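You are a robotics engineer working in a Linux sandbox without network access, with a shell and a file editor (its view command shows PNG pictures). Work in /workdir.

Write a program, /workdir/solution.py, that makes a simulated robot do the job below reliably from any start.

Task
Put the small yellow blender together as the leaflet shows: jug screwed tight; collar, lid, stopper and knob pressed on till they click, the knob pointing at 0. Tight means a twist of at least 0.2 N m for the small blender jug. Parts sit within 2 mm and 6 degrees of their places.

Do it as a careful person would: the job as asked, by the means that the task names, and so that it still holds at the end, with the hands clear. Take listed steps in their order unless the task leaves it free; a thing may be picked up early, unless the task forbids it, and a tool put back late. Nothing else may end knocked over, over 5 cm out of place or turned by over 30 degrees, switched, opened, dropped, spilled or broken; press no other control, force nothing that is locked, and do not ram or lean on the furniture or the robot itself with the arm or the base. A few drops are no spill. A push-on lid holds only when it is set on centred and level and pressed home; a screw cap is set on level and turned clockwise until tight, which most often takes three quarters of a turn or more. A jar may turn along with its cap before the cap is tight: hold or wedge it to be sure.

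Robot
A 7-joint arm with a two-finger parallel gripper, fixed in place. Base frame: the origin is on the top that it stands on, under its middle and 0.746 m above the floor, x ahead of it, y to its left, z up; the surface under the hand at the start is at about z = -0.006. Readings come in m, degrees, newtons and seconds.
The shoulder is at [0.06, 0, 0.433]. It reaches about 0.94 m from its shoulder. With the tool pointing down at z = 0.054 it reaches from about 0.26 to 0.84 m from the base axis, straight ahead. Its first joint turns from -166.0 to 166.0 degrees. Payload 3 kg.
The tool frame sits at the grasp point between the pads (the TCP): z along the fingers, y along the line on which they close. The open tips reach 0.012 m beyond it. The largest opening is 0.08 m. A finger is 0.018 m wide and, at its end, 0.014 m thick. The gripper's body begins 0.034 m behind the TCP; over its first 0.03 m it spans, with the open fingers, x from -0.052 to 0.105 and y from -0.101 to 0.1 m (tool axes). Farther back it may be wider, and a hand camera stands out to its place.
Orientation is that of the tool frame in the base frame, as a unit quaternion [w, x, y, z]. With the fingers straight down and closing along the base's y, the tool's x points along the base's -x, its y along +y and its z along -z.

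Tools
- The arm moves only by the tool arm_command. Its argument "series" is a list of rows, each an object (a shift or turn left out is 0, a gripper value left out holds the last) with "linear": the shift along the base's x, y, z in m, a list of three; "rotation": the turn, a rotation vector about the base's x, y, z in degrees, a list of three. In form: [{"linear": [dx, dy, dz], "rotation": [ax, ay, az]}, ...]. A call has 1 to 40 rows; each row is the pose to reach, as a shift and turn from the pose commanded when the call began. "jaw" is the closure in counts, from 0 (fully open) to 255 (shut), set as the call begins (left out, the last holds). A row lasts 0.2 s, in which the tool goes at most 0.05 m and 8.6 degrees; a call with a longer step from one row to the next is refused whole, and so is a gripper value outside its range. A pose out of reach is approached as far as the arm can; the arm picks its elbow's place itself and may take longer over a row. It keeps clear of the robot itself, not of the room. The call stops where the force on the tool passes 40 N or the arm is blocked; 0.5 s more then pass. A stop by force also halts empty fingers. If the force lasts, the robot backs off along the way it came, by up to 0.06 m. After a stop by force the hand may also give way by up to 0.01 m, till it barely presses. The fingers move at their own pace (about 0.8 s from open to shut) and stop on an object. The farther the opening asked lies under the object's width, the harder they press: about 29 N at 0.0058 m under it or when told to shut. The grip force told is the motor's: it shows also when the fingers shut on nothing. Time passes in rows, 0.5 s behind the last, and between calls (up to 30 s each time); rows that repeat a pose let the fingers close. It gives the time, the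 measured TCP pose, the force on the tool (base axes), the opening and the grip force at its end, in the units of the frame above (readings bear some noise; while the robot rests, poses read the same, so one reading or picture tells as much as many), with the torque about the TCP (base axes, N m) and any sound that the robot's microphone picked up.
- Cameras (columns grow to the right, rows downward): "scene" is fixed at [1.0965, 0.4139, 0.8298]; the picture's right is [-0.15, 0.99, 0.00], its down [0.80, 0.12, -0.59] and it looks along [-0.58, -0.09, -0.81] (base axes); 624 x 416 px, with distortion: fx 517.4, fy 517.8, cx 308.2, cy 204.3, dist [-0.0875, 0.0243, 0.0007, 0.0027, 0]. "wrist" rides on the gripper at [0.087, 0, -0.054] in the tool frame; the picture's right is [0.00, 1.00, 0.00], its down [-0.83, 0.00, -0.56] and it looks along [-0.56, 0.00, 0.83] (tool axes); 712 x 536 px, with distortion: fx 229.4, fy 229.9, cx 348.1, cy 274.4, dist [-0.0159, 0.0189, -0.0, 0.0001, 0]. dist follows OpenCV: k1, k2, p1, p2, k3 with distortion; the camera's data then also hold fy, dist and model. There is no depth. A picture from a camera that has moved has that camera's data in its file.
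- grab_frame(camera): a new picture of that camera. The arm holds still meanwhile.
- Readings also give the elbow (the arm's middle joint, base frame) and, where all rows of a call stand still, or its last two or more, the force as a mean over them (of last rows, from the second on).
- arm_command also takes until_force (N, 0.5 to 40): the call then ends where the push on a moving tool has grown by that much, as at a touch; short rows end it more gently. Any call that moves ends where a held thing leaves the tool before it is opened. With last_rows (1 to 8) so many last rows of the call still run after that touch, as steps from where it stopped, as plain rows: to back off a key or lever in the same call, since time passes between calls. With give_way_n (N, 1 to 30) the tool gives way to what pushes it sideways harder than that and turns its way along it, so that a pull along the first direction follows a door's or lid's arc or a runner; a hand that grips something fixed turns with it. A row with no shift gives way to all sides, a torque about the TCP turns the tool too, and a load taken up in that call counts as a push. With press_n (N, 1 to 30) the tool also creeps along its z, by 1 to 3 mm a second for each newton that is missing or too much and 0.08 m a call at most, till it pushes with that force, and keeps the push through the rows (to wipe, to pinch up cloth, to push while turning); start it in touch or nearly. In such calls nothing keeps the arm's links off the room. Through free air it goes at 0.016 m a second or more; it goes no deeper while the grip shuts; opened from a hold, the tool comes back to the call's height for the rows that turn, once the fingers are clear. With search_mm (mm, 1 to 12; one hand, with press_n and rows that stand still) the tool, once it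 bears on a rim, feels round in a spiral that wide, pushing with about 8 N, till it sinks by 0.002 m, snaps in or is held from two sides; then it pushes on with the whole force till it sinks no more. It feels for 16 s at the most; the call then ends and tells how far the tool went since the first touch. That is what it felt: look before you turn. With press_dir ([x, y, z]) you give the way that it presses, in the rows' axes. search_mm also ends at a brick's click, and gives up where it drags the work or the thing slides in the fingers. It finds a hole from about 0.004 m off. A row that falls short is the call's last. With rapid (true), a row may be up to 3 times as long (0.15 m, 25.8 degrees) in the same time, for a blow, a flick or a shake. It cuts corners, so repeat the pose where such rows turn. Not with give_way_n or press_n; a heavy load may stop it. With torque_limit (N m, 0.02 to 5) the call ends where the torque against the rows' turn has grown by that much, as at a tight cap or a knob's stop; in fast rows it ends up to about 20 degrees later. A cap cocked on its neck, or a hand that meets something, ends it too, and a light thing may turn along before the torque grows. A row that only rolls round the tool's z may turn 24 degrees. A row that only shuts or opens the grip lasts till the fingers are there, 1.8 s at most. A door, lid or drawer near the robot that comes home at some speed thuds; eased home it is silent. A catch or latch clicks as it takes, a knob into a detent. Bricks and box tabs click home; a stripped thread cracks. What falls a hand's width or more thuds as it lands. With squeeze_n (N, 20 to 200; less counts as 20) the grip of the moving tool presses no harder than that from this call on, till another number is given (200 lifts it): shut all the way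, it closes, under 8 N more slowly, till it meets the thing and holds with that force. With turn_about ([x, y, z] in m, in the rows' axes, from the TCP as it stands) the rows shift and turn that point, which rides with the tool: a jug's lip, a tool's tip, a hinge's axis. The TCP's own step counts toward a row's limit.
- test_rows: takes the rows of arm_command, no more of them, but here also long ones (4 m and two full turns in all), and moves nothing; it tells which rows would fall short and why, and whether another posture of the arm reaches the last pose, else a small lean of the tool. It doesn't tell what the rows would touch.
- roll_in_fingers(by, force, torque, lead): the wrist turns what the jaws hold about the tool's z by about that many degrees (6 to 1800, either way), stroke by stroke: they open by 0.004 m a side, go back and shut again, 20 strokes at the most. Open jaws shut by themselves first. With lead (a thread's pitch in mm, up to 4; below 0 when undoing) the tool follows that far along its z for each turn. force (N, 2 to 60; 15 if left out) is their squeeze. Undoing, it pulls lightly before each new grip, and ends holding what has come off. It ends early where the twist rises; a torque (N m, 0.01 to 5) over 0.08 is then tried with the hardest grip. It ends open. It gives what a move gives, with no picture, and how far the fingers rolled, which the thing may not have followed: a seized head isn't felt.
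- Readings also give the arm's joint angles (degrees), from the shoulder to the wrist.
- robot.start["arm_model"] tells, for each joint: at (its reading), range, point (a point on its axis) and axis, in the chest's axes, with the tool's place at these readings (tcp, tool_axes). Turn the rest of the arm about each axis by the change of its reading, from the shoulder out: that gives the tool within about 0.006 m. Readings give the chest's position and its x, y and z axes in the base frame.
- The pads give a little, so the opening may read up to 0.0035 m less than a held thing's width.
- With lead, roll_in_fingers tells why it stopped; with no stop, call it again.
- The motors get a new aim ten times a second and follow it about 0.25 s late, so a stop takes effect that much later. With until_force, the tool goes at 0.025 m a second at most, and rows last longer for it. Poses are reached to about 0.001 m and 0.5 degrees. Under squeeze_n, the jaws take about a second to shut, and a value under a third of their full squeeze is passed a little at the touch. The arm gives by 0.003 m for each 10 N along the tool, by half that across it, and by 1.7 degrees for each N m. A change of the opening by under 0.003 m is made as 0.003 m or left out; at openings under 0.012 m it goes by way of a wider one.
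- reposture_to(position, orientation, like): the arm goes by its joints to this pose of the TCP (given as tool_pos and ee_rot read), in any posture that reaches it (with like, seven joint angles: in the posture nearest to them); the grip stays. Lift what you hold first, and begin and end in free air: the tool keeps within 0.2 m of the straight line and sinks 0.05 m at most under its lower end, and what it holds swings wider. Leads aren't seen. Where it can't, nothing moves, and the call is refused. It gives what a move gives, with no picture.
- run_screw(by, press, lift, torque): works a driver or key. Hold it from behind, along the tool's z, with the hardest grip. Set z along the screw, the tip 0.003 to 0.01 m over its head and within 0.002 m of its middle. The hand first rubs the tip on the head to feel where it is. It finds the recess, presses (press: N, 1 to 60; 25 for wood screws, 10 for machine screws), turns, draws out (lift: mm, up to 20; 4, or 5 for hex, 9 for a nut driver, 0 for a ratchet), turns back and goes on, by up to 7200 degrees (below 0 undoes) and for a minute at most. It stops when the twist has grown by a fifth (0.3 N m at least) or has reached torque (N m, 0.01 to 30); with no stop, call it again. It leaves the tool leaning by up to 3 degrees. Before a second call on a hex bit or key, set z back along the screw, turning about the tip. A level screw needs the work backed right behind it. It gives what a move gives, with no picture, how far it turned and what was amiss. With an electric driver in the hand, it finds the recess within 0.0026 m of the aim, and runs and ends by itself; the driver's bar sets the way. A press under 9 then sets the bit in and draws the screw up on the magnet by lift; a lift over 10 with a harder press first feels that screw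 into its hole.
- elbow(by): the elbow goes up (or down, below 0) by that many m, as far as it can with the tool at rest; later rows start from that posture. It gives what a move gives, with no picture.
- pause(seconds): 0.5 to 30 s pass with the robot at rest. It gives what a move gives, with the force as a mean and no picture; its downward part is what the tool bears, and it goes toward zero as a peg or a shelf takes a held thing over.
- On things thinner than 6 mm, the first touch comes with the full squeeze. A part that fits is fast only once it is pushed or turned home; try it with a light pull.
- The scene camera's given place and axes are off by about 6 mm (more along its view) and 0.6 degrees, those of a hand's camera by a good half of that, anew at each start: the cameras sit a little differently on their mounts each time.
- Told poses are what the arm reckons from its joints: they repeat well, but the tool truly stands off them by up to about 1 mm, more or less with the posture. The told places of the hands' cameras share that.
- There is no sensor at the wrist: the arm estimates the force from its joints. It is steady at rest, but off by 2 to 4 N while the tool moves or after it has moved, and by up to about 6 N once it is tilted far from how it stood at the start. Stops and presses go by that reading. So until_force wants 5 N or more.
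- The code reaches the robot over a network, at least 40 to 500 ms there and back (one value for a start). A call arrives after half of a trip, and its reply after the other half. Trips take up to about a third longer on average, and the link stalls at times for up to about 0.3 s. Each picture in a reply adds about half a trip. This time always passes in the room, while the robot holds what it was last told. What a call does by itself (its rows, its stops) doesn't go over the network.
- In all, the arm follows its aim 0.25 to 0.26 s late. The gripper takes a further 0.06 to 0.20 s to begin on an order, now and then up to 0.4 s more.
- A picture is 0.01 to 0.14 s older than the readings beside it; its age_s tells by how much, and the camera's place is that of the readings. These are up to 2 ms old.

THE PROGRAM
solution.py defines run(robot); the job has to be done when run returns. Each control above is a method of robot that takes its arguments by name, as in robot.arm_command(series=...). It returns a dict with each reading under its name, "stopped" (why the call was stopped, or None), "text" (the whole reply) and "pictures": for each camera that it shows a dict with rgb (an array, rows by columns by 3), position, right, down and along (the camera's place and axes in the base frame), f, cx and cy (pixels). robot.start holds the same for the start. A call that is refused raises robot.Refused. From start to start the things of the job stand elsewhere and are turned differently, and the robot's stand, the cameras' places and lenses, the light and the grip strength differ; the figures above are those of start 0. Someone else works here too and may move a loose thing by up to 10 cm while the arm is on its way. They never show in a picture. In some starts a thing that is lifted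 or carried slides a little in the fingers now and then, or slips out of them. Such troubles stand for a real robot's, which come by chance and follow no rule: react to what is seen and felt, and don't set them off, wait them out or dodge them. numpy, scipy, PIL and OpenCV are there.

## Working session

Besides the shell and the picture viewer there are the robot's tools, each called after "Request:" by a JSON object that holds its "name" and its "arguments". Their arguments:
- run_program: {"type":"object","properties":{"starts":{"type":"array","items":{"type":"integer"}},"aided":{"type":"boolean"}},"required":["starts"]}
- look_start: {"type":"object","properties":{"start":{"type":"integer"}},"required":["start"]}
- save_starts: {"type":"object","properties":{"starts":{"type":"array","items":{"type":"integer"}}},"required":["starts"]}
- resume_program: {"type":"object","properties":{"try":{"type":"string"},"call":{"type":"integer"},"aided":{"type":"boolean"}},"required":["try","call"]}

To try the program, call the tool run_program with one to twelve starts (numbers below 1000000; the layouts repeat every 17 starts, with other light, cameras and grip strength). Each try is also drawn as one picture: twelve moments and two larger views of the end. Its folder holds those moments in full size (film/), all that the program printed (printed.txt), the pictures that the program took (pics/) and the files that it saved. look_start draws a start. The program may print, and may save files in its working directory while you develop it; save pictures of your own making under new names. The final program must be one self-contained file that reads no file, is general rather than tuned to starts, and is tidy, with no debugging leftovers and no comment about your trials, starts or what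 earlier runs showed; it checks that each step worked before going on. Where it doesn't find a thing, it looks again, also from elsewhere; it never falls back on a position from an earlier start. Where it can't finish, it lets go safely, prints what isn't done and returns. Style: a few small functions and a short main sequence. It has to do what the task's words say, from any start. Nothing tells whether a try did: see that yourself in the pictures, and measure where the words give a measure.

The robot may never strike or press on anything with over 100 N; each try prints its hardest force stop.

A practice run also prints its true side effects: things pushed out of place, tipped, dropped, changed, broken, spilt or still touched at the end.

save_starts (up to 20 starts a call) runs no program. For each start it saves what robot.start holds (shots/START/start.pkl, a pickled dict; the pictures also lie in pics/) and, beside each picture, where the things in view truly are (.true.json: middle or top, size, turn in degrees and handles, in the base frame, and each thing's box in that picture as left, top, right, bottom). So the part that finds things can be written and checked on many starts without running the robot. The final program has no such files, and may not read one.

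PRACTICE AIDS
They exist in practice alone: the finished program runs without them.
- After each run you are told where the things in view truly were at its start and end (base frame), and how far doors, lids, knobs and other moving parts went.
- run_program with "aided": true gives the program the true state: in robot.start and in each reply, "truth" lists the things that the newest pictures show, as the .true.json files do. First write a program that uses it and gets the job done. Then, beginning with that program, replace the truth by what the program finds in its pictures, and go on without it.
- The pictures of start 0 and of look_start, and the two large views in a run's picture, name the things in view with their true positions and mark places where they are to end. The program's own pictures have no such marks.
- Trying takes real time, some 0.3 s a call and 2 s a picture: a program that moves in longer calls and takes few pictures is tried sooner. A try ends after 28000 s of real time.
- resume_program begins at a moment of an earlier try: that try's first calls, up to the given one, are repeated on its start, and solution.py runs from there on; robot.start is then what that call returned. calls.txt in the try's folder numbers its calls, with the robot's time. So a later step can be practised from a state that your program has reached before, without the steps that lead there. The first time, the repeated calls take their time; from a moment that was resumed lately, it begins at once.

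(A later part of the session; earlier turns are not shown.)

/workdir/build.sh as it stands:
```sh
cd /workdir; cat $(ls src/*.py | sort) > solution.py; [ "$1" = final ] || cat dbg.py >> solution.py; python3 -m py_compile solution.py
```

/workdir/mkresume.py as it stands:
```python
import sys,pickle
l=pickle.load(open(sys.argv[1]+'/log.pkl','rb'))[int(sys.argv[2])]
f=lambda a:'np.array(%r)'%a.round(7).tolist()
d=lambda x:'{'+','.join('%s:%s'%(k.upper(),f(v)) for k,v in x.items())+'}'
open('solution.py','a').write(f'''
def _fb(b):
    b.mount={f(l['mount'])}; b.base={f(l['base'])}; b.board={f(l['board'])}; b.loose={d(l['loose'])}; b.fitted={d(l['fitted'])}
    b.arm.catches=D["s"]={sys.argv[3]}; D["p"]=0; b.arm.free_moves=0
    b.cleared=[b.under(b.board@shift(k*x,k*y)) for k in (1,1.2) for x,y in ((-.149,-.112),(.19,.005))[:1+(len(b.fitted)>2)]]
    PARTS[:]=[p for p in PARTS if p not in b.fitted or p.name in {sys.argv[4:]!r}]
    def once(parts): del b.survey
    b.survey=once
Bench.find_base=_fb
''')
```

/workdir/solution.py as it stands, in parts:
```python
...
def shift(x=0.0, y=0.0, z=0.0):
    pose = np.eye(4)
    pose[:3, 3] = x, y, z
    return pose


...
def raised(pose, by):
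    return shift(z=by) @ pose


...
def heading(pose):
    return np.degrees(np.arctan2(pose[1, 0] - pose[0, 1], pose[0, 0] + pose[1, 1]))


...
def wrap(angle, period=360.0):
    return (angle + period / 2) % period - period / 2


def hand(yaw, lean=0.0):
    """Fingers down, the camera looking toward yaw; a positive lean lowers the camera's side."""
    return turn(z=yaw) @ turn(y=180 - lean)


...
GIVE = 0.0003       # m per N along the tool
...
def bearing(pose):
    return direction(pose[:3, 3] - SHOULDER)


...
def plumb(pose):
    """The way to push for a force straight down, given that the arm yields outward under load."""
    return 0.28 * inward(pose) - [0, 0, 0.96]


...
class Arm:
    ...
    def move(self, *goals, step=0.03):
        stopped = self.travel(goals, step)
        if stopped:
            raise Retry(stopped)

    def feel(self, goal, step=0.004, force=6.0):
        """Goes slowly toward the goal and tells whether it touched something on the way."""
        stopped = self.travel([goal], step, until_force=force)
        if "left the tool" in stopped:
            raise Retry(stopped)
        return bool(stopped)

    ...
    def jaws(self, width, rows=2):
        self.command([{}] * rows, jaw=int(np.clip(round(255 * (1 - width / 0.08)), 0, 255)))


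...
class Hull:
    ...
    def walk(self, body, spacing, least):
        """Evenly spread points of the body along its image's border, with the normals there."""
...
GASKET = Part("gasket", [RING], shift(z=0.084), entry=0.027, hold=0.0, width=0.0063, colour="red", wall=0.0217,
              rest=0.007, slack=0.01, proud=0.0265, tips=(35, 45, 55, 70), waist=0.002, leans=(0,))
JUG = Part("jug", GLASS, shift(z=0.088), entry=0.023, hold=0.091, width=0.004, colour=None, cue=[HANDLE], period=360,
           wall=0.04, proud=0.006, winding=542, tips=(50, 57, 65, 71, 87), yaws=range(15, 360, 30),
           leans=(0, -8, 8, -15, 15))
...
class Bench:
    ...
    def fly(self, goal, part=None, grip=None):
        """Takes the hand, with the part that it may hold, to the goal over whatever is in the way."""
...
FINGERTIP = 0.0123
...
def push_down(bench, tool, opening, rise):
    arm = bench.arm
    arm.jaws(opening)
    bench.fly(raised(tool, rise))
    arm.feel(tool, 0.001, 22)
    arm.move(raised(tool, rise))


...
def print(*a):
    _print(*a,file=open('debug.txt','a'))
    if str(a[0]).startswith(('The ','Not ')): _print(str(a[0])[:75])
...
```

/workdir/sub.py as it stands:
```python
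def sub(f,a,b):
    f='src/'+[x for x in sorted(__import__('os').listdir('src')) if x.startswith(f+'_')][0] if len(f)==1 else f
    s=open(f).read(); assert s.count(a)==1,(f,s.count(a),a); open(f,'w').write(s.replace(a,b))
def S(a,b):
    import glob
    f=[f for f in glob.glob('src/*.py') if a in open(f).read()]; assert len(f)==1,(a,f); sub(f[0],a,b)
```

```bash
cd /workdir && python - <<'EOF'
from sub import S
S("""    if bench.gasket_caught:
        on_rim = raised(bench.base @ JUG.seat, JUG.height + FINGERTIP)
        push_down(bench, shift(*on_rim[:3, 3]) @ hand(bearing(jug) + 90), 0.072, 0.025)
""","")
S('''def push_down(bench, tool, opening, rise):
    arm = bench.arm
    arm.jaws(opening)
    bench.fly(raised(tool, rise))
    arm.feel(tool, 0.001, 22)
    arm.move(raised(tool, rise))


''','')
S("""        bench.gasket_caught = True
        push_down(bench, bench.base @ GASKET.seat @ shift(z=FINGERTIP - 0.002) @ hand(yaw), 0.017, 0.038)
""","""        bench.runs_stiffly = True
        tool = bench.base @ GASKET.seat @ shift(z=FINGERTIP - 0.002) @ hand(yaw)
        arm.jaws(0.017)
        bench.fly(raised(tool, 0.038))
        arm.feel(tool, 0.001, 22)
        arm.move(raised(tool, 0.038))
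""")
S("    for yaw in (0, 90, 45, 135, 20, 110, -20, 70):\n","    arm = bench.arm\n    for yaw in (0, 90, 45, 135, 20, 110, -20, 70):\n")
S("        self.gasket_caught = False\n        self.wound = 0.0\n","        self.wound = 0.0\n        self.runs_stiffly = False\n")
S("    arm.move(shift(*7 * GIVE * plumb(tool)) @ tool, step=0.001)","    arm.move(shift(*(18 if bench.runs_stiffly else 7) * GIVE * plumb(tool)) @ tool, step=0.001)")
S("""        if tight or wrap(heading(base) - heading(bench.base)) > 3:
            return
""","""        dragged = wrap(heading(base) - heading(bench.base))
        if tight or (dragged > 3 and bench.wound - dragged > JUG.winding - 15):
            return
        if dragged > 3:
            bench.wound, bench.runs_stiffly = bench.wound - dragged, True
""")
S("until the twist is high enough or the motor base turns along.","until the twist is high enough or, at the thread's end, the motor base turns along.")
EOF
bash build.sh && python mkresume.py runs/106_start234 0 1 gasket && echo 'PARTS[:]=[GASKET,JUG]' >> solution.py
```

```text
(no output)
```

Request:
{"name": "resume_program", "arguments": {"try": "106_start234", "call": 86}}

```text
start 234: the program ran to its end; ended at 379 s after 81 calls; force stops 0; side effects: none; picture: runs/109_start234/film.png
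truly, at the start (base frame, m): yellow motor base middle [0.362, 0.429, 0.047], turned 59.0 degrees; steel rotor middle [0.303, 0.173, 0.024], turned 59.0 degrees; rubber gasket middle [0.226, 0.278, 0.014], turned 59.0 degrees; screw collar middle [0.355, 0.259, 0.02], turned 71.0 degrees; small blender jug middle [0.427, 0.59, 0.063], turned 79.0 degrees; small jug lid middle [0.519, 0.709, 0.018], turned 59.0 degrees; white stopper middle [0.573, 0.595, 0.017], turned 59.0 degrees; speed knob middle [0.522, 0.509, 0.014], turned 109.0 degrees; small blender leaflet middle [0.087, 0.581, 0.128], turned 59.0 degrees; blue drying board middle [0.38, 0.419, 0.005], turned 59.0 degrees
truly, at the end (base frame, m): yellow motor base middle [0.357, 0.425, 0.047], turned 50.0 degrees; steel rotor middle [0.334, 0.444, 0.097], turned 47.0 degrees; rubber gasket middle [0.334, 0.445, 0.091], turned -12.0 degrees; screw collar middle [0.335, 0.444, 0.092], turned 48.0 degrees; small blender jug middle [0.321, 0.428, 0.15], turned 50.0 degrees; small jug lid middle [0.519, 0.709, 0.018], turned 59.0 degrees; white stopper middle [0.573, 0.595, 0.017], turned 59.0 degrees; speed knob middle [0.522, 0.509, 0.014], turned 109.0 degrees; blue drying board middle [0.38, 0.419, 0.005], turned 59.0 degrees; small blender leaflet middle [0.087, 0.581, 0.128], turned 59.0 degrees
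catches 1 pops 2
```

```bash
cd /workdir && grep -A30 'touch h' runs/109_start234/debug.txt | grep -v fly | tail -16 | cut -c1-170; bash build.sh && python mkresume.py runs/104_start218 0 1 gasket && echo 'PARTS[:]=[GASKET,JUG]' >> solution.py
```

```text
  hold 0.0043 44.8 3
[260 #7] JUG yaw 2 lean 2 open 0.0043 F 45 dz 0.3
  in hand [-7.06 -0.61  7.62] [ 0.38 -3.83 -2.94] 0.0046
    heard pop t 277.6 rows 15 ['until_force']
  touch h 206.2 short 5.8 [ 0.11 -0.19]
    heard snap t 279.0 rows 2 ['jaw']
  jug on base [   0.     0.     6.4 -176.8] base [ 0.01  0.29 -0.18]
  rim 0.0513 [-0.1, -2.3, 13.6] 199
    heard pop t 303.5 rows 22 ['torque_limit']
   stroke 306 [0.09 0.17 0.05 0.2  0.12] [ 0.3 -0.8  1.1]
    heard snap t 316.3 rows 2 ['jaw']
  jug on base [   0.     -0.      3.24 -116.53] base [-1.62  1.31 -7.13]
  rim 0.0524 [0.2, 0.4, 11.8] 199
   stroke 544 [0.26 0.5  0.59 0.7  0.67 0.66 0.71 0.67 0.74 0.86 0.84 0.92 0.94 1.32] [ 1.6 -1.6 14.4]
  jug on base [ 0.   -0.    0.51  0.13] base [-2.46  1.86 -9.24]
  inspect 0.86 [-0.54  3.56 -0.55] base [-2.23 -1.64 -9.48]
```

Request:
{"name": "resume_program", "arguments": {"try": "104_start218", "call": 95}}

```text
start 218: the program ran to its end; ended at 409 s after 76 calls; force stops 0; side effects: none; picture: runs/110_start218/film.png
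truly, at the start (base frame, m): yellow motor base middle [0.534, 0.23, 0.051], turned 33.0 degrees; steel rotor middle [0.369, 0.026, 0.029], turned 33.0 degrees; rubber gasket middle [0.346, 0.153, 0.018], turned 33.0 degrees; screw collar middle [0.453, 0.08, 0.025], turned 45.0 degrees; small blender jug middle [0.663, 0.346, 0.067], turned 53.0 degrees; small jug lid middle [0.798, 0.412, 0.023], turned 33.0 degrees; white stopper middle [0.796, 0.286, 0.021], turned 33.0 degrees; speed knob middle [0.713, 0.231, 0.018], turned 83.0 degrees; blue drying board middle [0.546, 0.212, 0.009], turned 33.0 degrees
truly, at the end (base frame, m): yellow motor base middle [0.534, 0.23, 0.051], turned 32.0 degrees; steel rotor middle [0.519, 0.255, 0.102], turned 32.0 degrees; rubber gasket middle [0.519, 0.254, 0.096], turned 144.0 degrees; screw collar middle [0.518, 0.254, 0.097], turned 30.0 degrees; small blender jug middle [0.501, 0.243, 0.155], turned 33.0 degrees; small jug lid middle [0.798, 0.412, 0.023], turned 33.0 degrees; white stopper middle [0.796, 0.286, 0.021], turned 33.0 degrees; speed knob middle [0.713, 0.231, 0.018], turned 83.0 degrees; blue drying board middle [0.546, 0.212, 0.009], turned 33.0 degrees; small blender leaflet middle [0.371, 0.479, 0.132], turned 34.0 degrees
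catches 1 pops 1
```

```bash
cd /workdir && grep -A30 'touch h' runs/110_start218/debug.txt | grep -v fly | tail -16 | cut -c1-170
```

```text
  inspect 0.53 [ 0.85 -0.14  1.73] base [-0.09  0.19 -0.05]
  spot [263 #5] jug 0.80 [189.98   5.23   0.  ] 0
  hold 0.0036 35.3 3
[285 #6] JUG yaw 5 lean 2 open 0.0036 F 35 dz 0.6
  in hand [-1.04  0.27 -0.33] [ 0.06 -0.25  1.66] 0.0036
  touch h 197.4 short 5.9 [ 0.05 -0.45]
  jug on base [   0.      0.      6.35 -176.87] base [-0.1   0.21 -0.01]
  rim 0.0517 [-0.1, -1.0, 10.1] 199
    heard pop t 332.4 rows 22 ['torque_limit']
   stroke 306 [ 0.06 -0.07] [0.6 0.5 0.2]
    heard snap t 339.4 rows 2 ['jaw']
  jug on base [   0.      0.      2.97 -123.83] base [0.21 0.16 0.26]
  rim 0.0511 [0.4, 0.8, 10.6] 199
   stroke 543 [-0.01  0.35  0.33  0.43  0.32  0.41  0.45  0.47  0.54  0.62  0.54  0.53  0.85] [-0.7 -0.4  5.9]
  jug on base [ 0.   -0.    0.21 -0.8 ] base [-0.31  0.41 -1.01]
  inspect 0.84 [ 0.79 -0.21 -0.24] base [-0.77  1.   -0.37]
```

```bash
cd /workdir && cat runs/074_*/printed.txt runs/081_*/printed.txt | grep -o 'pops [0-9]*' | sort | uniq -c; cat runs/074_*/debug.txt runs/081_*/debug.txt | grep 'heard pop' | cut -c1-60 | awk '{print $NF}' | sort | uniq -c
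python - <<'EOF'
from sub import S
S("        bench.runs_stiffly = True\n","        bench.bearing_down = 11\n")
S("        self.runs_stiffly = False\n","        self.bearing_down = 7\n")
S("(18 if bench.runs_stiffly else 7) * GIVE","bench.bearing_down * GIVE")
S("bench.wound, bench.runs_stiffly = bench.wound - dragged, True","bench.wound, bench.bearing_down = bench.wound - dragged, 18")
EOF
bash build.sh && python mkresume.py runs/103_start216 0 1 gasket && echo 'PARTS[:]=[GASKET,JUG]' >> solution.py
```

```text
      1 pops 0
     15 pops 1
      6 pops 2
     21 ['torque_limit']
      6 ['until_force']
```

Request:
{"name": "resume_program", "arguments": {"try": "103_start216", "call": 100}}

```text
start 216: the program ran to its end; ended at 556 s after 133 calls; force stops 0; side effects: none; picture: runs/111_start216/film.png
truly, at the start (base frame, m): yellow motor base middle [0.42, 0.381, 0.043], turned 50.0 degrees; steel rotor middle [0.321, 0.137, 0.02], turned 50.0 degrees; rubber gasket middle [0.261, 0.253, 0.01], turned 50.0 degrees; screw collar middle [0.385, 0.214, 0.016], turned 62.0 degrees; small blender jug middle [0.509, 0.529, 0.059], turned 70.0 degrees; small jug lid middle [0.619, 0.632, 0.014], turned 50.0 degrees; white stopper middle [0.654, 0.51, 0.013], turned 50.0 degrees; speed knob middle [0.59, 0.434, 0.01], turned 100.0 degrees; small blender leaflet middle [0.214, 0.594, 0.124], turned 54.0 degrees; blue drying board middle [0.436, 0.367, 0.001], turned 50.0 degrees
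truly, at the end (base frame, m): yellow motor base middle [0.415, 0.376, 0.043], turned 39.0 degrees; steel rotor middle [0.396, 0.399, 0.093], turned 39.0 degrees; rubber gasket middle [0.397, 0.398, 0.087], turned 129.0 degrees; screw collar middle [0.397, 0.399, 0.088], turned 37.0 degrees; small blender jug middle [0.381, 0.385, 0.147], turned 39.0 degrees; small jug lid middle [0.619, 0.632, 0.014], turned 50.0 degrees; white stopper middle [0.654, 0.51, 0.013], turned 50.0 degrees; speed knob middle [0.59, 0.434, 0.01], turned 100.0 degrees; blue drying board middle [0.436, 0.367, 0.001], turned 50.0 degrees; small blender leaflet middle [0.214, 0.594, 0.124], turned 54.0 degrees
The jug: stopped in row 16: the held thing left the tool; the commanded pos
catches 1 pops 0
```

```bash
cd /workdir && grep -A30 'JUG yaw' runs/111_start216/debug.txt | grep -v fly | tail -12 | cut -c1-170; bash build.sh && python mkresume.py runs/106_start234 0 1 gasket && echo 'PARTS[:]=[GASKET,JUG]' >> solution.py
```

```text
  in hand [0.19 0.73 0.4 ] [-0.64 -0.08 -1.11] 0.0053
  touch h 202.1 short 2.2 [-0.37 -0.21]
  in hand [0.02 0.45 0.18] [-0.53 -0.04 -1.79] 0.0053
  touch h 197.3 short 5.6 [-0.19 -0.41]
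  jug on base [   0.     -0.      6.77 -177.09] base [-0.6  -0.26  0.13]
  rim 0.0509 [-1.8, 2.7, 7.0] 199
   stroke 306 [-0.07  0.04 -0.03  0.1 ] [-1.5 -0.2 -0.2]
  jug on base [   0.      0.      3.43 -114.04] base [-0.67 -0.34 -9.71]
  rim 0.0517 [-2.4, 2.8, 8.3] 199
   stroke 544 [-0.11  0.05  0.36  0.38  0.39  0.42  0.42  0.34  0.44  0.51  0.53  0.59  0.51  0.47  0.97] [-1.4  2.3  6.1]
  jug on base [ 0.   -0.    0.98  0.51] base [ -1.07  -0.66 -11.04]
  inspect 0.84 [ 1.01 -0.1  -0.25] base [ -2.11   0.02 -10.63]
```

Request:
{"name": "resume_program", "arguments": {"try": "106_start234", "call": 86}}

```text
start 234: the program ran to its end; ended at 381 s after 82 calls; force stops 0; side effects: none; picture: runs/112_start234/film.png
truly, at the start (base frame, m): yellow motor base middle [0.362, 0.429, 0.047], turned 59.0 degrees; steel rotor middle [0.303, 0.173, 0.024], turned 59.0 degrees; rubber gasket middle [0.226, 0.278, 0.014], turned 59.0 degrees; screw collar middle [0.355, 0.259, 0.02], turned 71.0 degrees; small blender jug middle [0.427, 0.59, 0.063], turned 79.0 degrees; small jug lid middle [0.519, 0.709, 0.018], turned 59.0 degrees; white stopper middle [0.573, 0.595, 0.017], turned 59.0 degrees; speed knob middle [0.522, 0.509, 0.014], turned 109.0 degrees; small blender leaflet middle [0.087, 0.581, 0.128], turned 59.0 degrees; blue drying board middle [0.38, 0.419, 0.005], turned 59.0 degrees
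truly, at the end (base frame, m): yellow motor base middle [0.358, 0.427, 0.047], turned 53.0 degrees; steel rotor middle [0.334, 0.445, 0.097], turned 51.0 degrees; rubber gasket middle [0.335, 0.444, 0.091], turned -20.0 degrees; screw collar middle [0.335, 0.444, 0.092], turned 51.0 degrees; small blender jug middle [0.322, 0.427, 0.15], turned 53.0 degrees; small jug lid middle [0.519, 0.709, 0.018], turned 59.0 degrees; white stopper middle [0.573, 0.595, 0.017], turned 59.0 degrees; speed knob middle [0.522, 0.509, 0.014], turned 109.0 degrees; blue drying board middle [0.38, 0.419, 0.005], turned 59.0 degrees; small blender leaflet middle [0.087, 0.581, 0.128], turned 59.0 degrees
catches 1 pops 1
```

```bash
cd /workdir && grep -A30 'JUG yaw' runs/112_start234/debug.txt | grep -v fly | tail -14 | cut -c1-170
```

```text
[261 #7] JUG yaw 3 lean 2 open 0.0046 F 45 dz 0.1
  in hand [-0.61  0.59 -0.31] [-0.31 -0.12 -2.5 ] 0.0046
  touch h 197.7 short 5.5 [ 0.36 -0.72]
  jug on base [   0.     -0.      6.48 -176.46] base [-0.2  -0.15 -0.2 ]
  rim 0.0516 [0.1, 0.2, 8.1] 199
    heard pop t 305.2 rows 22 ['torque_limit']
   stroke 306 [0.17 0.19 0.2  0.2 ] [ 0.6 -1.1  1.5]
    heard snap t 316.7 rows 2 ['jaw']
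  jug on base [  -0.     -0.      3.29 -120.24] base [-1.44  1.42 -3.85]
  rim 0.0521 [1.7, -2.3, 13.3] 199
   stroke 545 [0.24 0.23 0.54 0.65 0.67 0.71 0.67 0.6  0.64 0.78 0.87 0.78 0.79 0.87 1.26] [ 0.9 -2.8 16.9]
  jug on base [-0.    0.    0.4  -0.04] base [-2.06  1.79 -5.97]
  inspect 0.86 [ 0.02 -0.45 -0.33] base [-1.81  2.52 -5.95]
```

```bash
cd /workdir && python - <<'EOF'
from sub import S
S("        bench.bearing_down = 11\n","        bench.runs_stiffly = True\n")
S("        self.bearing_down = 7\n","        self.runs_stiffly = False\n")
S("bench.bearing_down * GIVE","(18 if bench.runs_stiffly else 7) * GIVE")
S("bench.wound, bench.bearing_down = bench.wound - dragged, 18","bench.wound, bench.runs_stiffly = bench.wound - dragged, True")
EOF
bash build.sh final && awk 'length>120' solution.py | wc -l && cp solution.py final_v9.py && python -c "import solution"; grep -n 'catches\|"pop"\|snap' solution.py | cut -c1-150; for f in runs/074_start12[4-7]; do grep -o 'heard [a-z]*\|^.* \(COLLAR\|JUG\|LID\|STOPPER\|KNOB\) yaw' $f/debug.txt | awk '{print ($1=="heard")?$2:$(NF-1)}' | tr '\n' ' '; echo; done
```

```text
0
150:        self.catches = 0
182:        self.catches += heard.count("snap") - heard.count("pop")
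183:        self.clicked |= "snap" in heard
1306:        if arm.catches < due:
1309:    if arm.catches < due:
COLLAR snap JUG pop snap LID snap STOPPER snap KNOB snap 
COLLAR snap JUG pop snap LID thud LID snap STOPPER snap KNOB snap 
COLLAR snap JUG pop snap pop snap LID snap STOPPER snap KNOB snap 
COLLAR snap JUG pop snap pop snap LID snap STOPPER snap KNOB snap 
```

Request:
{"name": "run_program", "arguments": {"starts": [234,238,239,240,241,242,243,244,245,246,247,248]}}

```text
start 234: the program ran to its end; ended at 569 s after 271 calls; force stops 0; side effects: none; picture: runs/113_start234/film.png
truly, at the start (base frame, m): yellow motor base middle [0.362, 0.429, 0.047], turned 59.0 degrees; steel rotor middle [0.303, 0.173, 0.024], turned 59.0 degrees; rubber gasket middle [0.226, 0.278, 0.014], turned 59.0 degrees; screw collar middle [0.355, 0.259, 0.02], turned 71.0 degrees; small blender jug middle [0.427, 0.59, 0.063], turned 79.0 degrees; small jug lid middle [0.519, 0.709, 0.018], turned 59.0 degrees; white stopper middle [0.573, 0.595, 0.017], turned 59.0 degrees; speed knob middle [0.522, 0.509, 0.014], turned 109.0 degrees; small blender leaflet middle [0.087, 0.581, 0.128], turned 59.0 degrees; blue drying board middle [0.38, 0.419, 0.005], turned 59.0 degrees
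truly, at the end (base frame, m): yellow motor base middle [0.362, 0.429, 0.047], turned 58.0 degrees; steel rotor middle [0.337, 0.444, 0.097], turned 51.0 degrees; rubber gasket middle [0.338, 0.443, 0.091], turned 55.0 degrees; screw collar middle [0.337, 0.444, 0.092], turned 56.0 degrees; small blender jug middle [0.326, 0.427, 0.15], turned 58.0 degrees; small jug lid middle [0.337, 0.444, 0.213], turned 58.0 degrees; white stopper middle [0.337, 0.444, 0.229], turned 56.0 degrees; speed knob middle [0.413, 0.397, 0.054], turned 58.0 degrees; blue drying board middle [0.38, 0.419, 0.005], turned 59.0 degrees
The rotor: stopped in row 4: the held thing left the tool; the commanded pose is now the measured one

start 238: the program ran to its end; ended at 524 s after 253 calls; force stops 0; side effects: none; picture: runs/113_start238/film.png
truly, at the start (base frame, m): yellow motor base middle [0.469, 0.314, 0.051], turned 44.0 degrees; steel rotor middle [0.346, 0.081, 0.029], turned 44.0 degrees; rubber gasket middle [0.298, 0.202, 0.018], turned 44.0 degrees; screw collar middle [0.418, 0.151, 0.025], turned 56.0 degrees; small blender jug middle [0.572, 0.452, 0.067], turned 64.0 degrees; small jug lid middle [0.692, 0.544, 0.023], turned 44.0 degrees; white stopper middle [0.715, 0.42, 0.021], turned 44.0 degrees; speed knob middle [0.643, 0.35, 0.018], turned 94.0 degrees; small blender leaflet middle [0.351, 0.554, 0.132], turned 47.0 degrees
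truly, at the end (base frame, m): yellow motor base middle [0.468, 0.313, 0.051], turned 43.0 degrees; steel rotor middle [0.448, 0.334, 0.102], turned 40.0 degrees; rubber gasket middle [0.449, 0.334, 0.095], turned 41.0 degrees; screw collar middle [0.448, 0.334, 0.097], turned 41.0 degrees; small blender jug middle [0.433, 0.32, 0.155], turned 43.0 degrees; small jug lid middle [0.448, 0.334, 0.218], turned 42.0 degrees; white stopper middle [0.448, 0.334, 0.233], turned 36.0 degrees; speed knob middle [0.509, 0.269, 0.059], turned 42.0 degrees; blue drying board middle [0.483, 0.299, 0.009], turned 44.0 degrees; small blender leaflet middle [0.351, 0.554, 0.132], turned 47.0 degrees

start 239: the program ran to its end; ended at 557 s after 270 calls; force stops 0; side effects: none; picture: runs/113_start239/film.png
truly, at the start (base frame, m): yellow motor base middle [0.457, 0.33, 0.046], turned 46.0 degrees; steel rotor middle [0.34, 0.095, 0.023], turned 46.0 degrees; rubber gasket middle [0.289, 0.215, 0.013], turned 46.0 degrees; screw collar middle [0.41, 0.166, 0.019], turned 58.0 degrees; small blender jug middle [0.557, 0.471, 0.062], turned 66.0 degrees; small jug lid middle [0.674, 0.565, 0.017], turned 46.0 degrees; white stopper middle [0.7, 0.442, 0.016], turned 46.0 degrees; speed knob middle [0.63, 0.37, 0.013], turned 96.0 degrees; blue drying board middle [0.472, 0.316, 0.004], turned 46.0 degrees
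truly, at the end (base frame, m): yellow motor base middle [0.456, 0.33, 0.046], turned 45.0 degrees; steel rotor middle [0.435, 0.35, 0.096], turned 44.0 degrees; rubber gasket middle [0.435, 0.35, 0.09], turned 43.0 degrees; screw collar middle [0.435, 0.35, 0.091], turned 43.0 degrees; small blender jug middle [0.42, 0.336, 0.15], turned 44.0 degrees; small jug lid middle [0.435, 0.35, 0.212], turned 41.0 degrees; white stopper middle [0.435, 0.35, 0.228], turned 38.0 degrees; speed knob middle [0.498, 0.287, 0.053], turned 44.0 degrees; blue drying board middle [0.472, 0.316, 0.004], turned 46.0 degrees; small blender leaflet middle [0.227, 0.507, 0.127], turned 47.0 degrees
The collar: stopped in row 4: the held thing left the tool; the commanded pose is now the measured one

start 240: the program ran to its end; ended at 620 s after 251 calls; force stops 0; side effects: none; picture: runs/113_start240/film.png
truly, at the start (base frame, m): yellow motor base middle [0.545, 0.206, 0.043], turned 31.0 degrees; steel rotor middle [0.373, 0.008, 0.02], turned 31.0 degrees; rubber gasket middle [0.354, 0.136, 0.01], turned 31.0 degrees; screw collar middle [0.458, 0.059, 0.016], turned 43.0 degrees; small blender jug middle [0.678, 0.317, 0.059], turned 51.0 degrees; small jug lid middle [0.815, 0.378, 0.014], turned 31.0 degrees; white stopper middle [0.809, 0.252, 0.013], turned 31.0 degrees; speed knob middle [0.723, 0.201, 0.01], turned 81.0 degrees; blue drying board middle [0.556, 0.188, 0.001], turned 31.0 degrees
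truly, at the end (base frame, m): yellow motor base middle [0.545, 0.206, 0.043], turned 30.0 degrees; steel rotor middle [0.53, 0.232, 0.093], turned 28.0 degrees; rubber gasket middle [0.531, 0.231, 0.087], turned 30.0 degrees; screw collar middle [0.53, 0.231, 0.088], turned 28.0 degrees; small blender jug middle [0.512, 0.221, 0.147], turned 30.0 degrees; small jug lid middle [0.53, 0.231, 0.209], turned 30.0 degrees; white stopper middle [0.53, 0.231, 0.225], turned 31.0 degrees; speed knob middle [0.575, 0.154, 0.05], turned 30.0 degrees; blue drying board middle [0.556, 0.188, 0.001], turned 31.0 degrees

start 241: the program ran to its end; ended at 570 s after 277 calls; force stops 0; side effects: none; picture: runs/113_start241/film.png
truly, at the start (base frame, m): yellow motor base middle [0.478, 0.31, 0.043], turned 40.0 degrees; steel rotor middle [0.339, 0.087, 0.021], turned 40.0 degrees; rubber gasket middle [0.3, 0.211, 0.01], turned 40.0 degrees; screw collar middle [0.415, 0.151, 0.017], turned 52.0 degrees; small blender jug middle [0.591, 0.44, 0.059], turned 60.0 degrees; small jug lid middle [0.717, 0.523, 0.015], turned 40.0 degrees; white stopper middle [0.731, 0.397, 0.013], turned 40.0 degrees; speed knob middle [0.654, 0.333, 0.01], turned 90.0 degrees; small blender leaflet middle [0.264, 0.499, 0.124], turned 35.0 degrees
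truly, at the end (base frame, m): yellow motor base middle [0.478, 0.309, 0.043], turned 40.0 degrees; steel rotor middle [0.459, 0.332, 0.094], turned 31.0 degrees; rubber gasket middle [0.458, 0.332, 0.087], turned 33.0 degrees; screw collar middle [0.459, 0.331, 0.089], turned 38.0 degrees; small blender jug middle [0.443, 0.318, 0.147], turned 40.0 degrees; small jug lid middle [0.459, 0.331, 0.21], turned 41.0 degrees; white stopper middle [0.459, 0.331, 0.225], turned 36.0 degrees; speed knob middle [0.516, 0.263, 0.051], turned 37.0 degrees; blue drying board middle [0.491, 0.294, 0.001], turned 40.0 degrees; small blender leaflet middle [0.264, 0.499, 0.124], turned 35.0 degrees
The collar: it has been moved

start 242: the program ran to its end; ended at 563 s after 271 calls; force stops 0; side effects: none; picture: runs/113_start242/film.png
truly, at the start (base frame, m): yellow motor base middle [0.46, 0.324, 0.045], turned 42.0 degrees; steel rotor middle [0.33, 0.095, 0.023], turned 42.0 degrees; rubber gasket middle [0.286, 0.218, 0.013], turned 42.0 degrees; screw collar middle [0.404, 0.163, 0.019], turned 54.0 degrees; small blender jug middle [0.568, 0.459, 0.061], turned 62.0 degrees; small jug lid middle [0.69, 0.546, 0.017], turned 42.0 degrees; white stopper middle [0.709, 0.422, 0.015], turned 42.0 degrees; speed knob middle [0.635, 0.354, 0.012], turned 92.0 degrees; small blender leaflet middle [0.178, 0.491, 0.126], turned 25.0 degrees; blue drying board middle [0.474, 0.308, 0.003], turned 42.0 degrees
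truly, at the end (base frame, m): yellow motor base middle [0.46, 0.324, 0.045], turned 42.0 degrees; steel rotor middle [0.44, 0.346, 0.096], turned 39.0 degrees; rubber gasket middle [0.44, 0.345, 0.09], turned 41.0 degrees; screw collar middle [0.44, 0.345, 0.091], turned 40.0 degrees; small blender jug middle [0.425, 0.331, 0.149], turned 43.0 degrees; small jug lid middle [0.44, 0.345, 0.212], turned 70.0 degrees; white stopper middle [0.44, 0.345, 0.228], turned 38.0 degrees; speed knob middle [0.5, 0.279, 0.053], turned 43.0 degrees; blue drying board middle [0.474, 0.308, 0.003], turned 42.0 degrees
The lid: stopped in row 13: the held thing left the tool; the commanded pose is now the measured one

start 243: the program ran to its end; ended at 601 s after 275 calls; force stops 0; side effects: none; picture: runs/113_start243/film.png
truly, at the start (base frame, m): yellow motor base middle [0.436, 0.35, 0.046], turned 46.0 degrees; steel rotor middle [0.32, 0.114, 0.023], turned 46.0 degrees; rubber gasket middle [0.269, 0.234, 0.013], turned 46.0 degrees; screw collar middle [0.39, 0.186, 0.019], turned 58.0 degrees; small blender jug middle [0.535, 0.492, 0.062], turned 66.0 degrees; small jug lid middle [0.652, 0.587, 0.017], turned 46.0 degrees; white stopper middle [0.678, 0.463, 0.016], turned 46.0 degrees; speed knob middle [0.609, 0.392, 0.013], turned 96.0 degrees; small blender leaflet middle [0.207, 0.547, 0.127], turned 59.0 degrees
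truly, at the end (base frame, m): yellow motor base middle [0.435, 0.349, 0.046], turned 44.0 degrees; steel rotor middle [0.414, 0.371, 0.097], turned 47.0 degrees; rubber gasket middle [0.414, 0.371, 0.09], turned 52.0 degrees; screw collar middle [0.414, 0.37, 0.092], turned 45.0 degrees; small blender jug middle [0.4, 0.355, 0.15], turned 46.0 degrees; small jug lid middle [0.414, 0.37, 0.213], turned 47.0 degrees; white stopper middle [0.414, 0.37, 0.228], turned 56.0 degrees; speed knob middle [0.477, 0.306, 0.053], turned 46.0 degrees; blue drying board middle [0.451, 0.336, 0.004], turned 46.0 degrees

start 244: the program ran to its end; ended at 551 s after 265 calls; force stops 0; side effects: none; picture: runs/113_start244/film.png
truly, at the start (base frame, m): yellow motor base middle [0.53, 0.189, 0.046], turned 30.0 degrees; steel rotor middle [0.354, -0.007, 0.024], turned 30.0 degrees; rubber gasket middle [0.337, 0.122, 0.013], turned 30.0 degrees; screw collar middle [0.441, 0.044, 0.02], turned 42.0 degrees; small blender jug middle [0.664, 0.298, 0.062], turned 50.0 degrees; small jug lid middle [0.802, 0.358, 0.018], turned 30.0 degrees; white stopper middle [0.794, 0.232, 0.016], turned 30.0 degrees; speed knob middle [0.708, 0.181, 0.013], turned 80.0 degrees
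truly, at the end (base frame, m): yellow motor base middle [0.529, 0.189, 0.046], turned 29.0 degrees; steel rotor middle [0.515, 0.215, 0.097], turned 27.0 degrees; rubber gasket middle [0.515, 0.214, 0.09], turned 20.0 degrees; screw collar middle [0.515, 0.214, 0.092], turned 27.0 degrees; small blender jug middle [0.497, 0.204, 0.15], turned 30.0 degrees; small jug lid middle [0.515, 0.214, 0.213], turned 29.0 degrees; white stopper middle [0.515, 0.214, 0.228], turned 31.0 degrees; speed knob middle [0.559, 0.137, 0.054], turned 31.0 degrees; blue drying board middle [0.54, 0.171, 0.004], turned 30.0 degrees; small blender leaflet middle [0.395, 0.418, 0.127], turned 26.0 degrees
The lid: stopped in row 8: the held thing left the tool; the commanded pose is now the measured one

start 245: the program ran to its end; ended at 741 s after 365 calls; force stops 0; side effects: none; picture: runs/113_start245/film.png
truly, at the start (base frame, m): yellow motor base middle [0.44, -0.34, 0.047], turned -31.0 degrees; steel rotor middle [0.184, -0.283, 0.025], turned -31.0 degrees; rubber gasket middle [0.288, -0.205, 0.015], turned -31.0 degrees; screw collar middle [0.27, -0.334, 0.021], turned -19.0 degrees; small blender jug middle [0.601, -0.404, 0.063], turned -11.0 degrees; small jug lid middle [0.72, -0.496, 0.019], turned -31.0 degrees; white stopper middle [0.607, -0.55, 0.017], turned -31.0 degrees; speed knob middle [0.521, -0.499, 0.014], turned 19.0 degrees; small blender leaflet middle [0.557, -0.075, 0.129], turned -43.0 degrees; blue drying board middle [0.43, -0.358, 0.005], turned -31.0 degrees
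truly, at the end (base frame, m): yellow motor base middle [0.44, -0.34, 0.047], turned -32.0 degrees; steel rotor middle [0.456, -0.314, 0.098], turned -33.0 degrees; rubber gasket middle [0.455, -0.315, 0.092], turned -39.0 degrees; screw collar middle [0.455, -0.315, 0.093], turned -34.0 degrees; small blender jug middle [0.438, -0.304, 0.151], turned -32.0 degrees; small jug lid middle [0.455, -0.315, 0.214], turned -29.0 degrees; white stopper middle [0.455, -0.315, 0.23], turned -31.0 degrees; speed knob middle [0.408, -0.39, 0.055], turned -32.0 degrees; blue drying board middle [0.43, -0.358, 0.005], turned -31.0 degrees; small blender leaflet middle [0.557, -0.075, 0.129], turned -43.0 degrees

start 246: the program ran to its end; ended at 654 s after 290 calls; force stops 0; side effects: none; picture: runs/113_start246/film.png
truly, at the start (base frame, m): yellow motor base middle [0.433, 0.366, 0.042], turned 49.0 degrees; steel rotor middle [0.329, 0.125, 0.02], turned 49.0 degrees; rubber gasket middle [0.272, 0.242, 0.01], turned 49.0 degrees; screw collar middle [0.395, 0.2, 0.016], turned 61.0 degrees; small blender jug middle [0.525, 0.512, 0.058], turned 69.0 degrees; small jug lid middle [0.638, 0.612, 0.014], turned 49.0 degrees; white stopper middle [0.67, 0.49, 0.012], turned 49.0 degrees; speed knob middle [0.604, 0.415, 0.009], turned 99.0 degrees; blue drying board middle [0.449, 0.352, 0.0], turned 49.0 degrees
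truly, at the end (base frame, m): yellow motor base middle [0.431, 0.364, 0.042], turned 46.0 degrees; steel rotor middle [0.41, 0.384, 0.093], turned 49.0 degrees; rubber gasket middle [0.41, 0.383, 0.087], turned 35.0 degrees; screw collar middle [0.41, 0.384, 0.088], turned 44.0 degrees; small blender jug middle [0.396, 0.369, 0.146], turned 47.0 degrees; small jug lid middle [0.41, 0.384, 0.209], turned 47.0 degrees; white stopper middle [0.41, 0.384, 0.225], turned 50.0 degrees; speed knob middle [0.474, 0.322, 0.05], turned 48.0 degrees; blue drying board middle [0.449, 0.352, 0.0], turned 49.0 degrees
The lid: it has been moved

start 247: the program ran to its end; ended at 561 s after 255 calls; force stops 0; side effects: none; picture: runs/113_start247/film.png
truly, at the start (base frame, m): yellow motor base middle [0.416, 0.386, 0.043], turned 53.0 degrees; steel rotor middle [0.329, 0.138, 0.02], turned 53.0 degrees; rubber gasket middle [0.264, 0.251, 0.01], turned 53.0 degrees; screw collar middle [0.39, 0.218, 0.016], turned 65.0 degrees; small blender jug middle [0.499, 0.538, 0.059], turned 73.0 degrees; small jug lid middle [0.604, 0.646, 0.014], turned 53.0 degrees; white stopper middle [0.644, 0.527, 0.013], turned 53.0 degrees; speed knob middle [0.584, 0.447, 0.01], turned 103.0 degrees
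truly, at the end (base frame, m): yellow motor base middle [0.416, 0.386, 0.043], turned 52.0 degrees; steel rotor middle [0.393, 0.405, 0.093], turned 43.0 degrees; rubber gasket middle [0.393, 0.405, 0.087], turned 44.0 degrees; screw collar middle [0.393, 0.404, 0.088], turned 50.0 degrees; small blender jug middle [0.381, 0.388, 0.147], turned 52.0 degrees; small jug lid middle [0.393, 0.404, 0.209], turned 56.0 degrees; white stopper middle [0.393, 0.404, 0.225], turned 48.0 degrees; speed knob middle [0.463, 0.349, 0.05], turned 52.0 degrees; blue drying board middle [0.433, 0.374, 0.001], turned 53.0 degrees; small blender leaflet middle [0.215, 0.583, 0.124], turned 57.0 degrees

start 248: the program ran to its end; ended at 533 s after 261 calls; force stops 0; side effects: none; picture: runs/113_start248/film.png
truly, at the start (base frame, m): yellow motor base middle [0.497, 0.294, 0.042], turned 39.0 degrees; steel rotor middle [0.353, 0.074, 0.019], turned 39.0 degrees; rubber gasket middle [0.317, 0.199, 0.009], turned 39.0 degrees; screw collar middle [0.431, 0.137, 0.015], turned 51.0 degrees; small blender jug middle [0.613, 0.422, 0.058], turned 59.0 degrees; small jug lid middle [0.741, 0.502, 0.013], turned 39.0 degrees; white stopper middle [0.752, 0.376, 0.012], turned 39.0 degrees; speed knob middle [0.674, 0.313, 0.009], turned 89.0 degrees; blue drying board middle [0.511, 0.278, 0.0], turned 39.0 degrees
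truly, at the end (base frame, m): yellow motor base middle [0.497, 0.294, 0.042], turned 39.0 degrees; steel rotor middle [0.479, 0.317, 0.092], turned 30.0 degrees; rubber gasket middle [0.48, 0.316, 0.086], turned 31.0 degrees; screw collar middle [0.479, 0.317, 0.087], turned 36.0 degrees; small blender jug middle [0.463, 0.304, 0.145], turned 38.0 degrees; small jug lid middle [0.479, 0.317, 0.208], turned 38.0 degrees; white stopper middle [0.479, 0.317, 0.224], turned 30.0 degrees; speed knob middle [0.534, 0.247, 0.049], turned 41.0 degrees; blue drying board middle [0.511, 0.278, 0.0], turned 39.0 degrees
```

View /workdir/runs/113_start245/film.png

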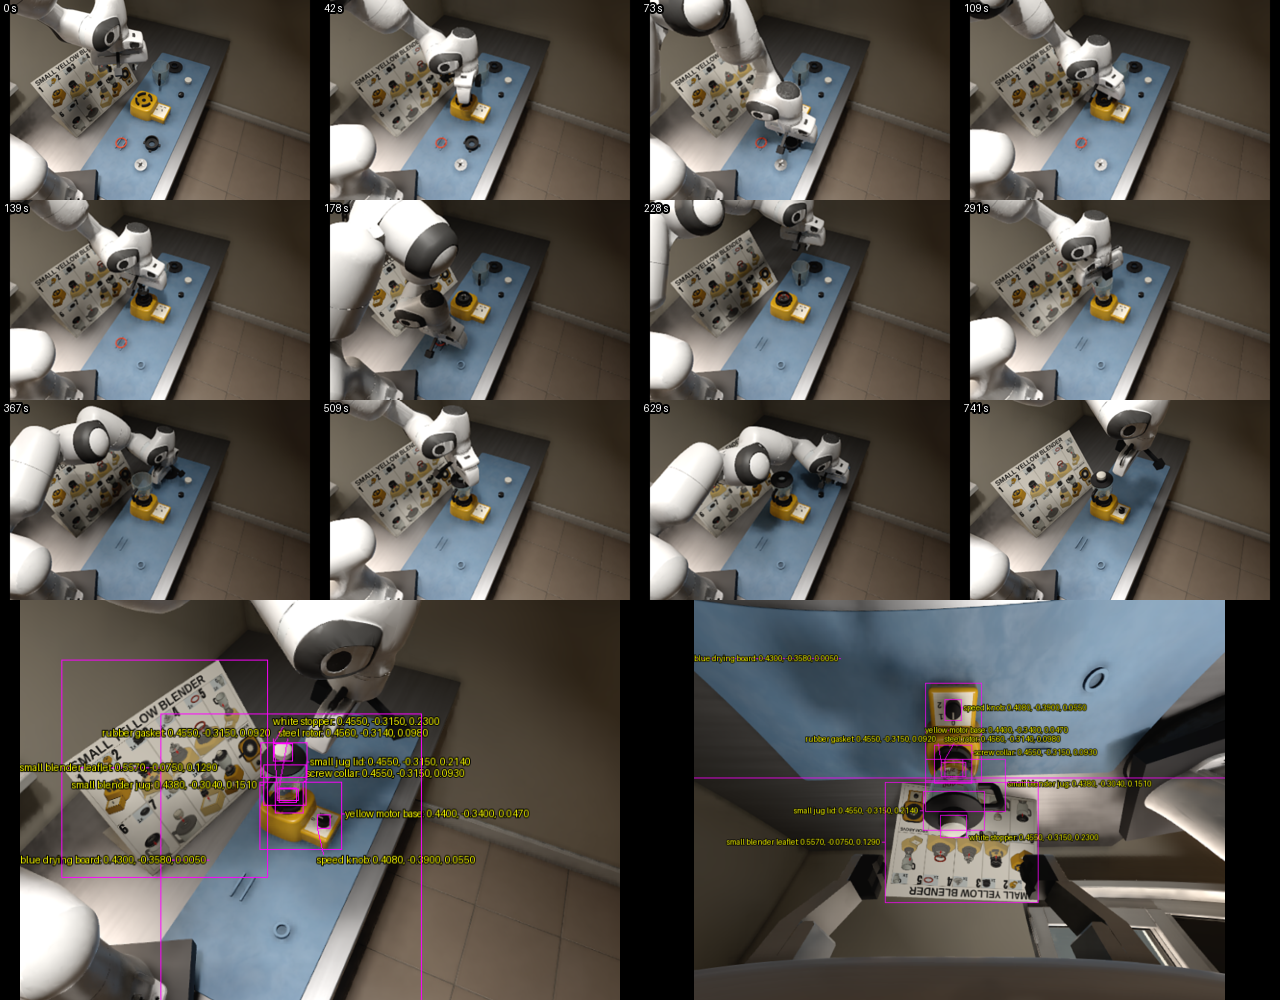

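```bash
cd /workdir && cmp solution.py runs/113_start248/solution.py && echo same; grep -nE 'open\(|pickle|truth|imwrite|print\(|^import|^from' solution.py | cut -c1-130; grep -niE '(#|""").*(trial|earlier run|start [0-9]|debug|todo)' solution.py; python - <<'EOF'
import ast,re
s=open('/workdir/solution.py').read()
names=[n.name for n in ast.walk(ast.parse(s)) if isinstance(n,(ast.FunctionDef,ast.ClassDef))]+re.findall(r'^([A-Z_]+) =',s,re.M)
print('unused:',[n for n in names if len(re.findall(r'\b'+n+r'\b',s))<2])
EOF
```

```text
same
6:from contextlib import contextmanager, suppress
7:from dataclasses import dataclass, replace
8:from functools import cached_property
10:import cv2
11:import numpy as np
12:from scipy.ndimage import gaussian_filter1d
13:from scipy.optimize import least_squares
14:from scipy.spatial.transform import Rotation
1443:            print(f"The {part.name}: {trouble}")
1469:        print(f"Not done: {', '.join(part.name for part in left)} ({trouble})")
unused: ['run']
```

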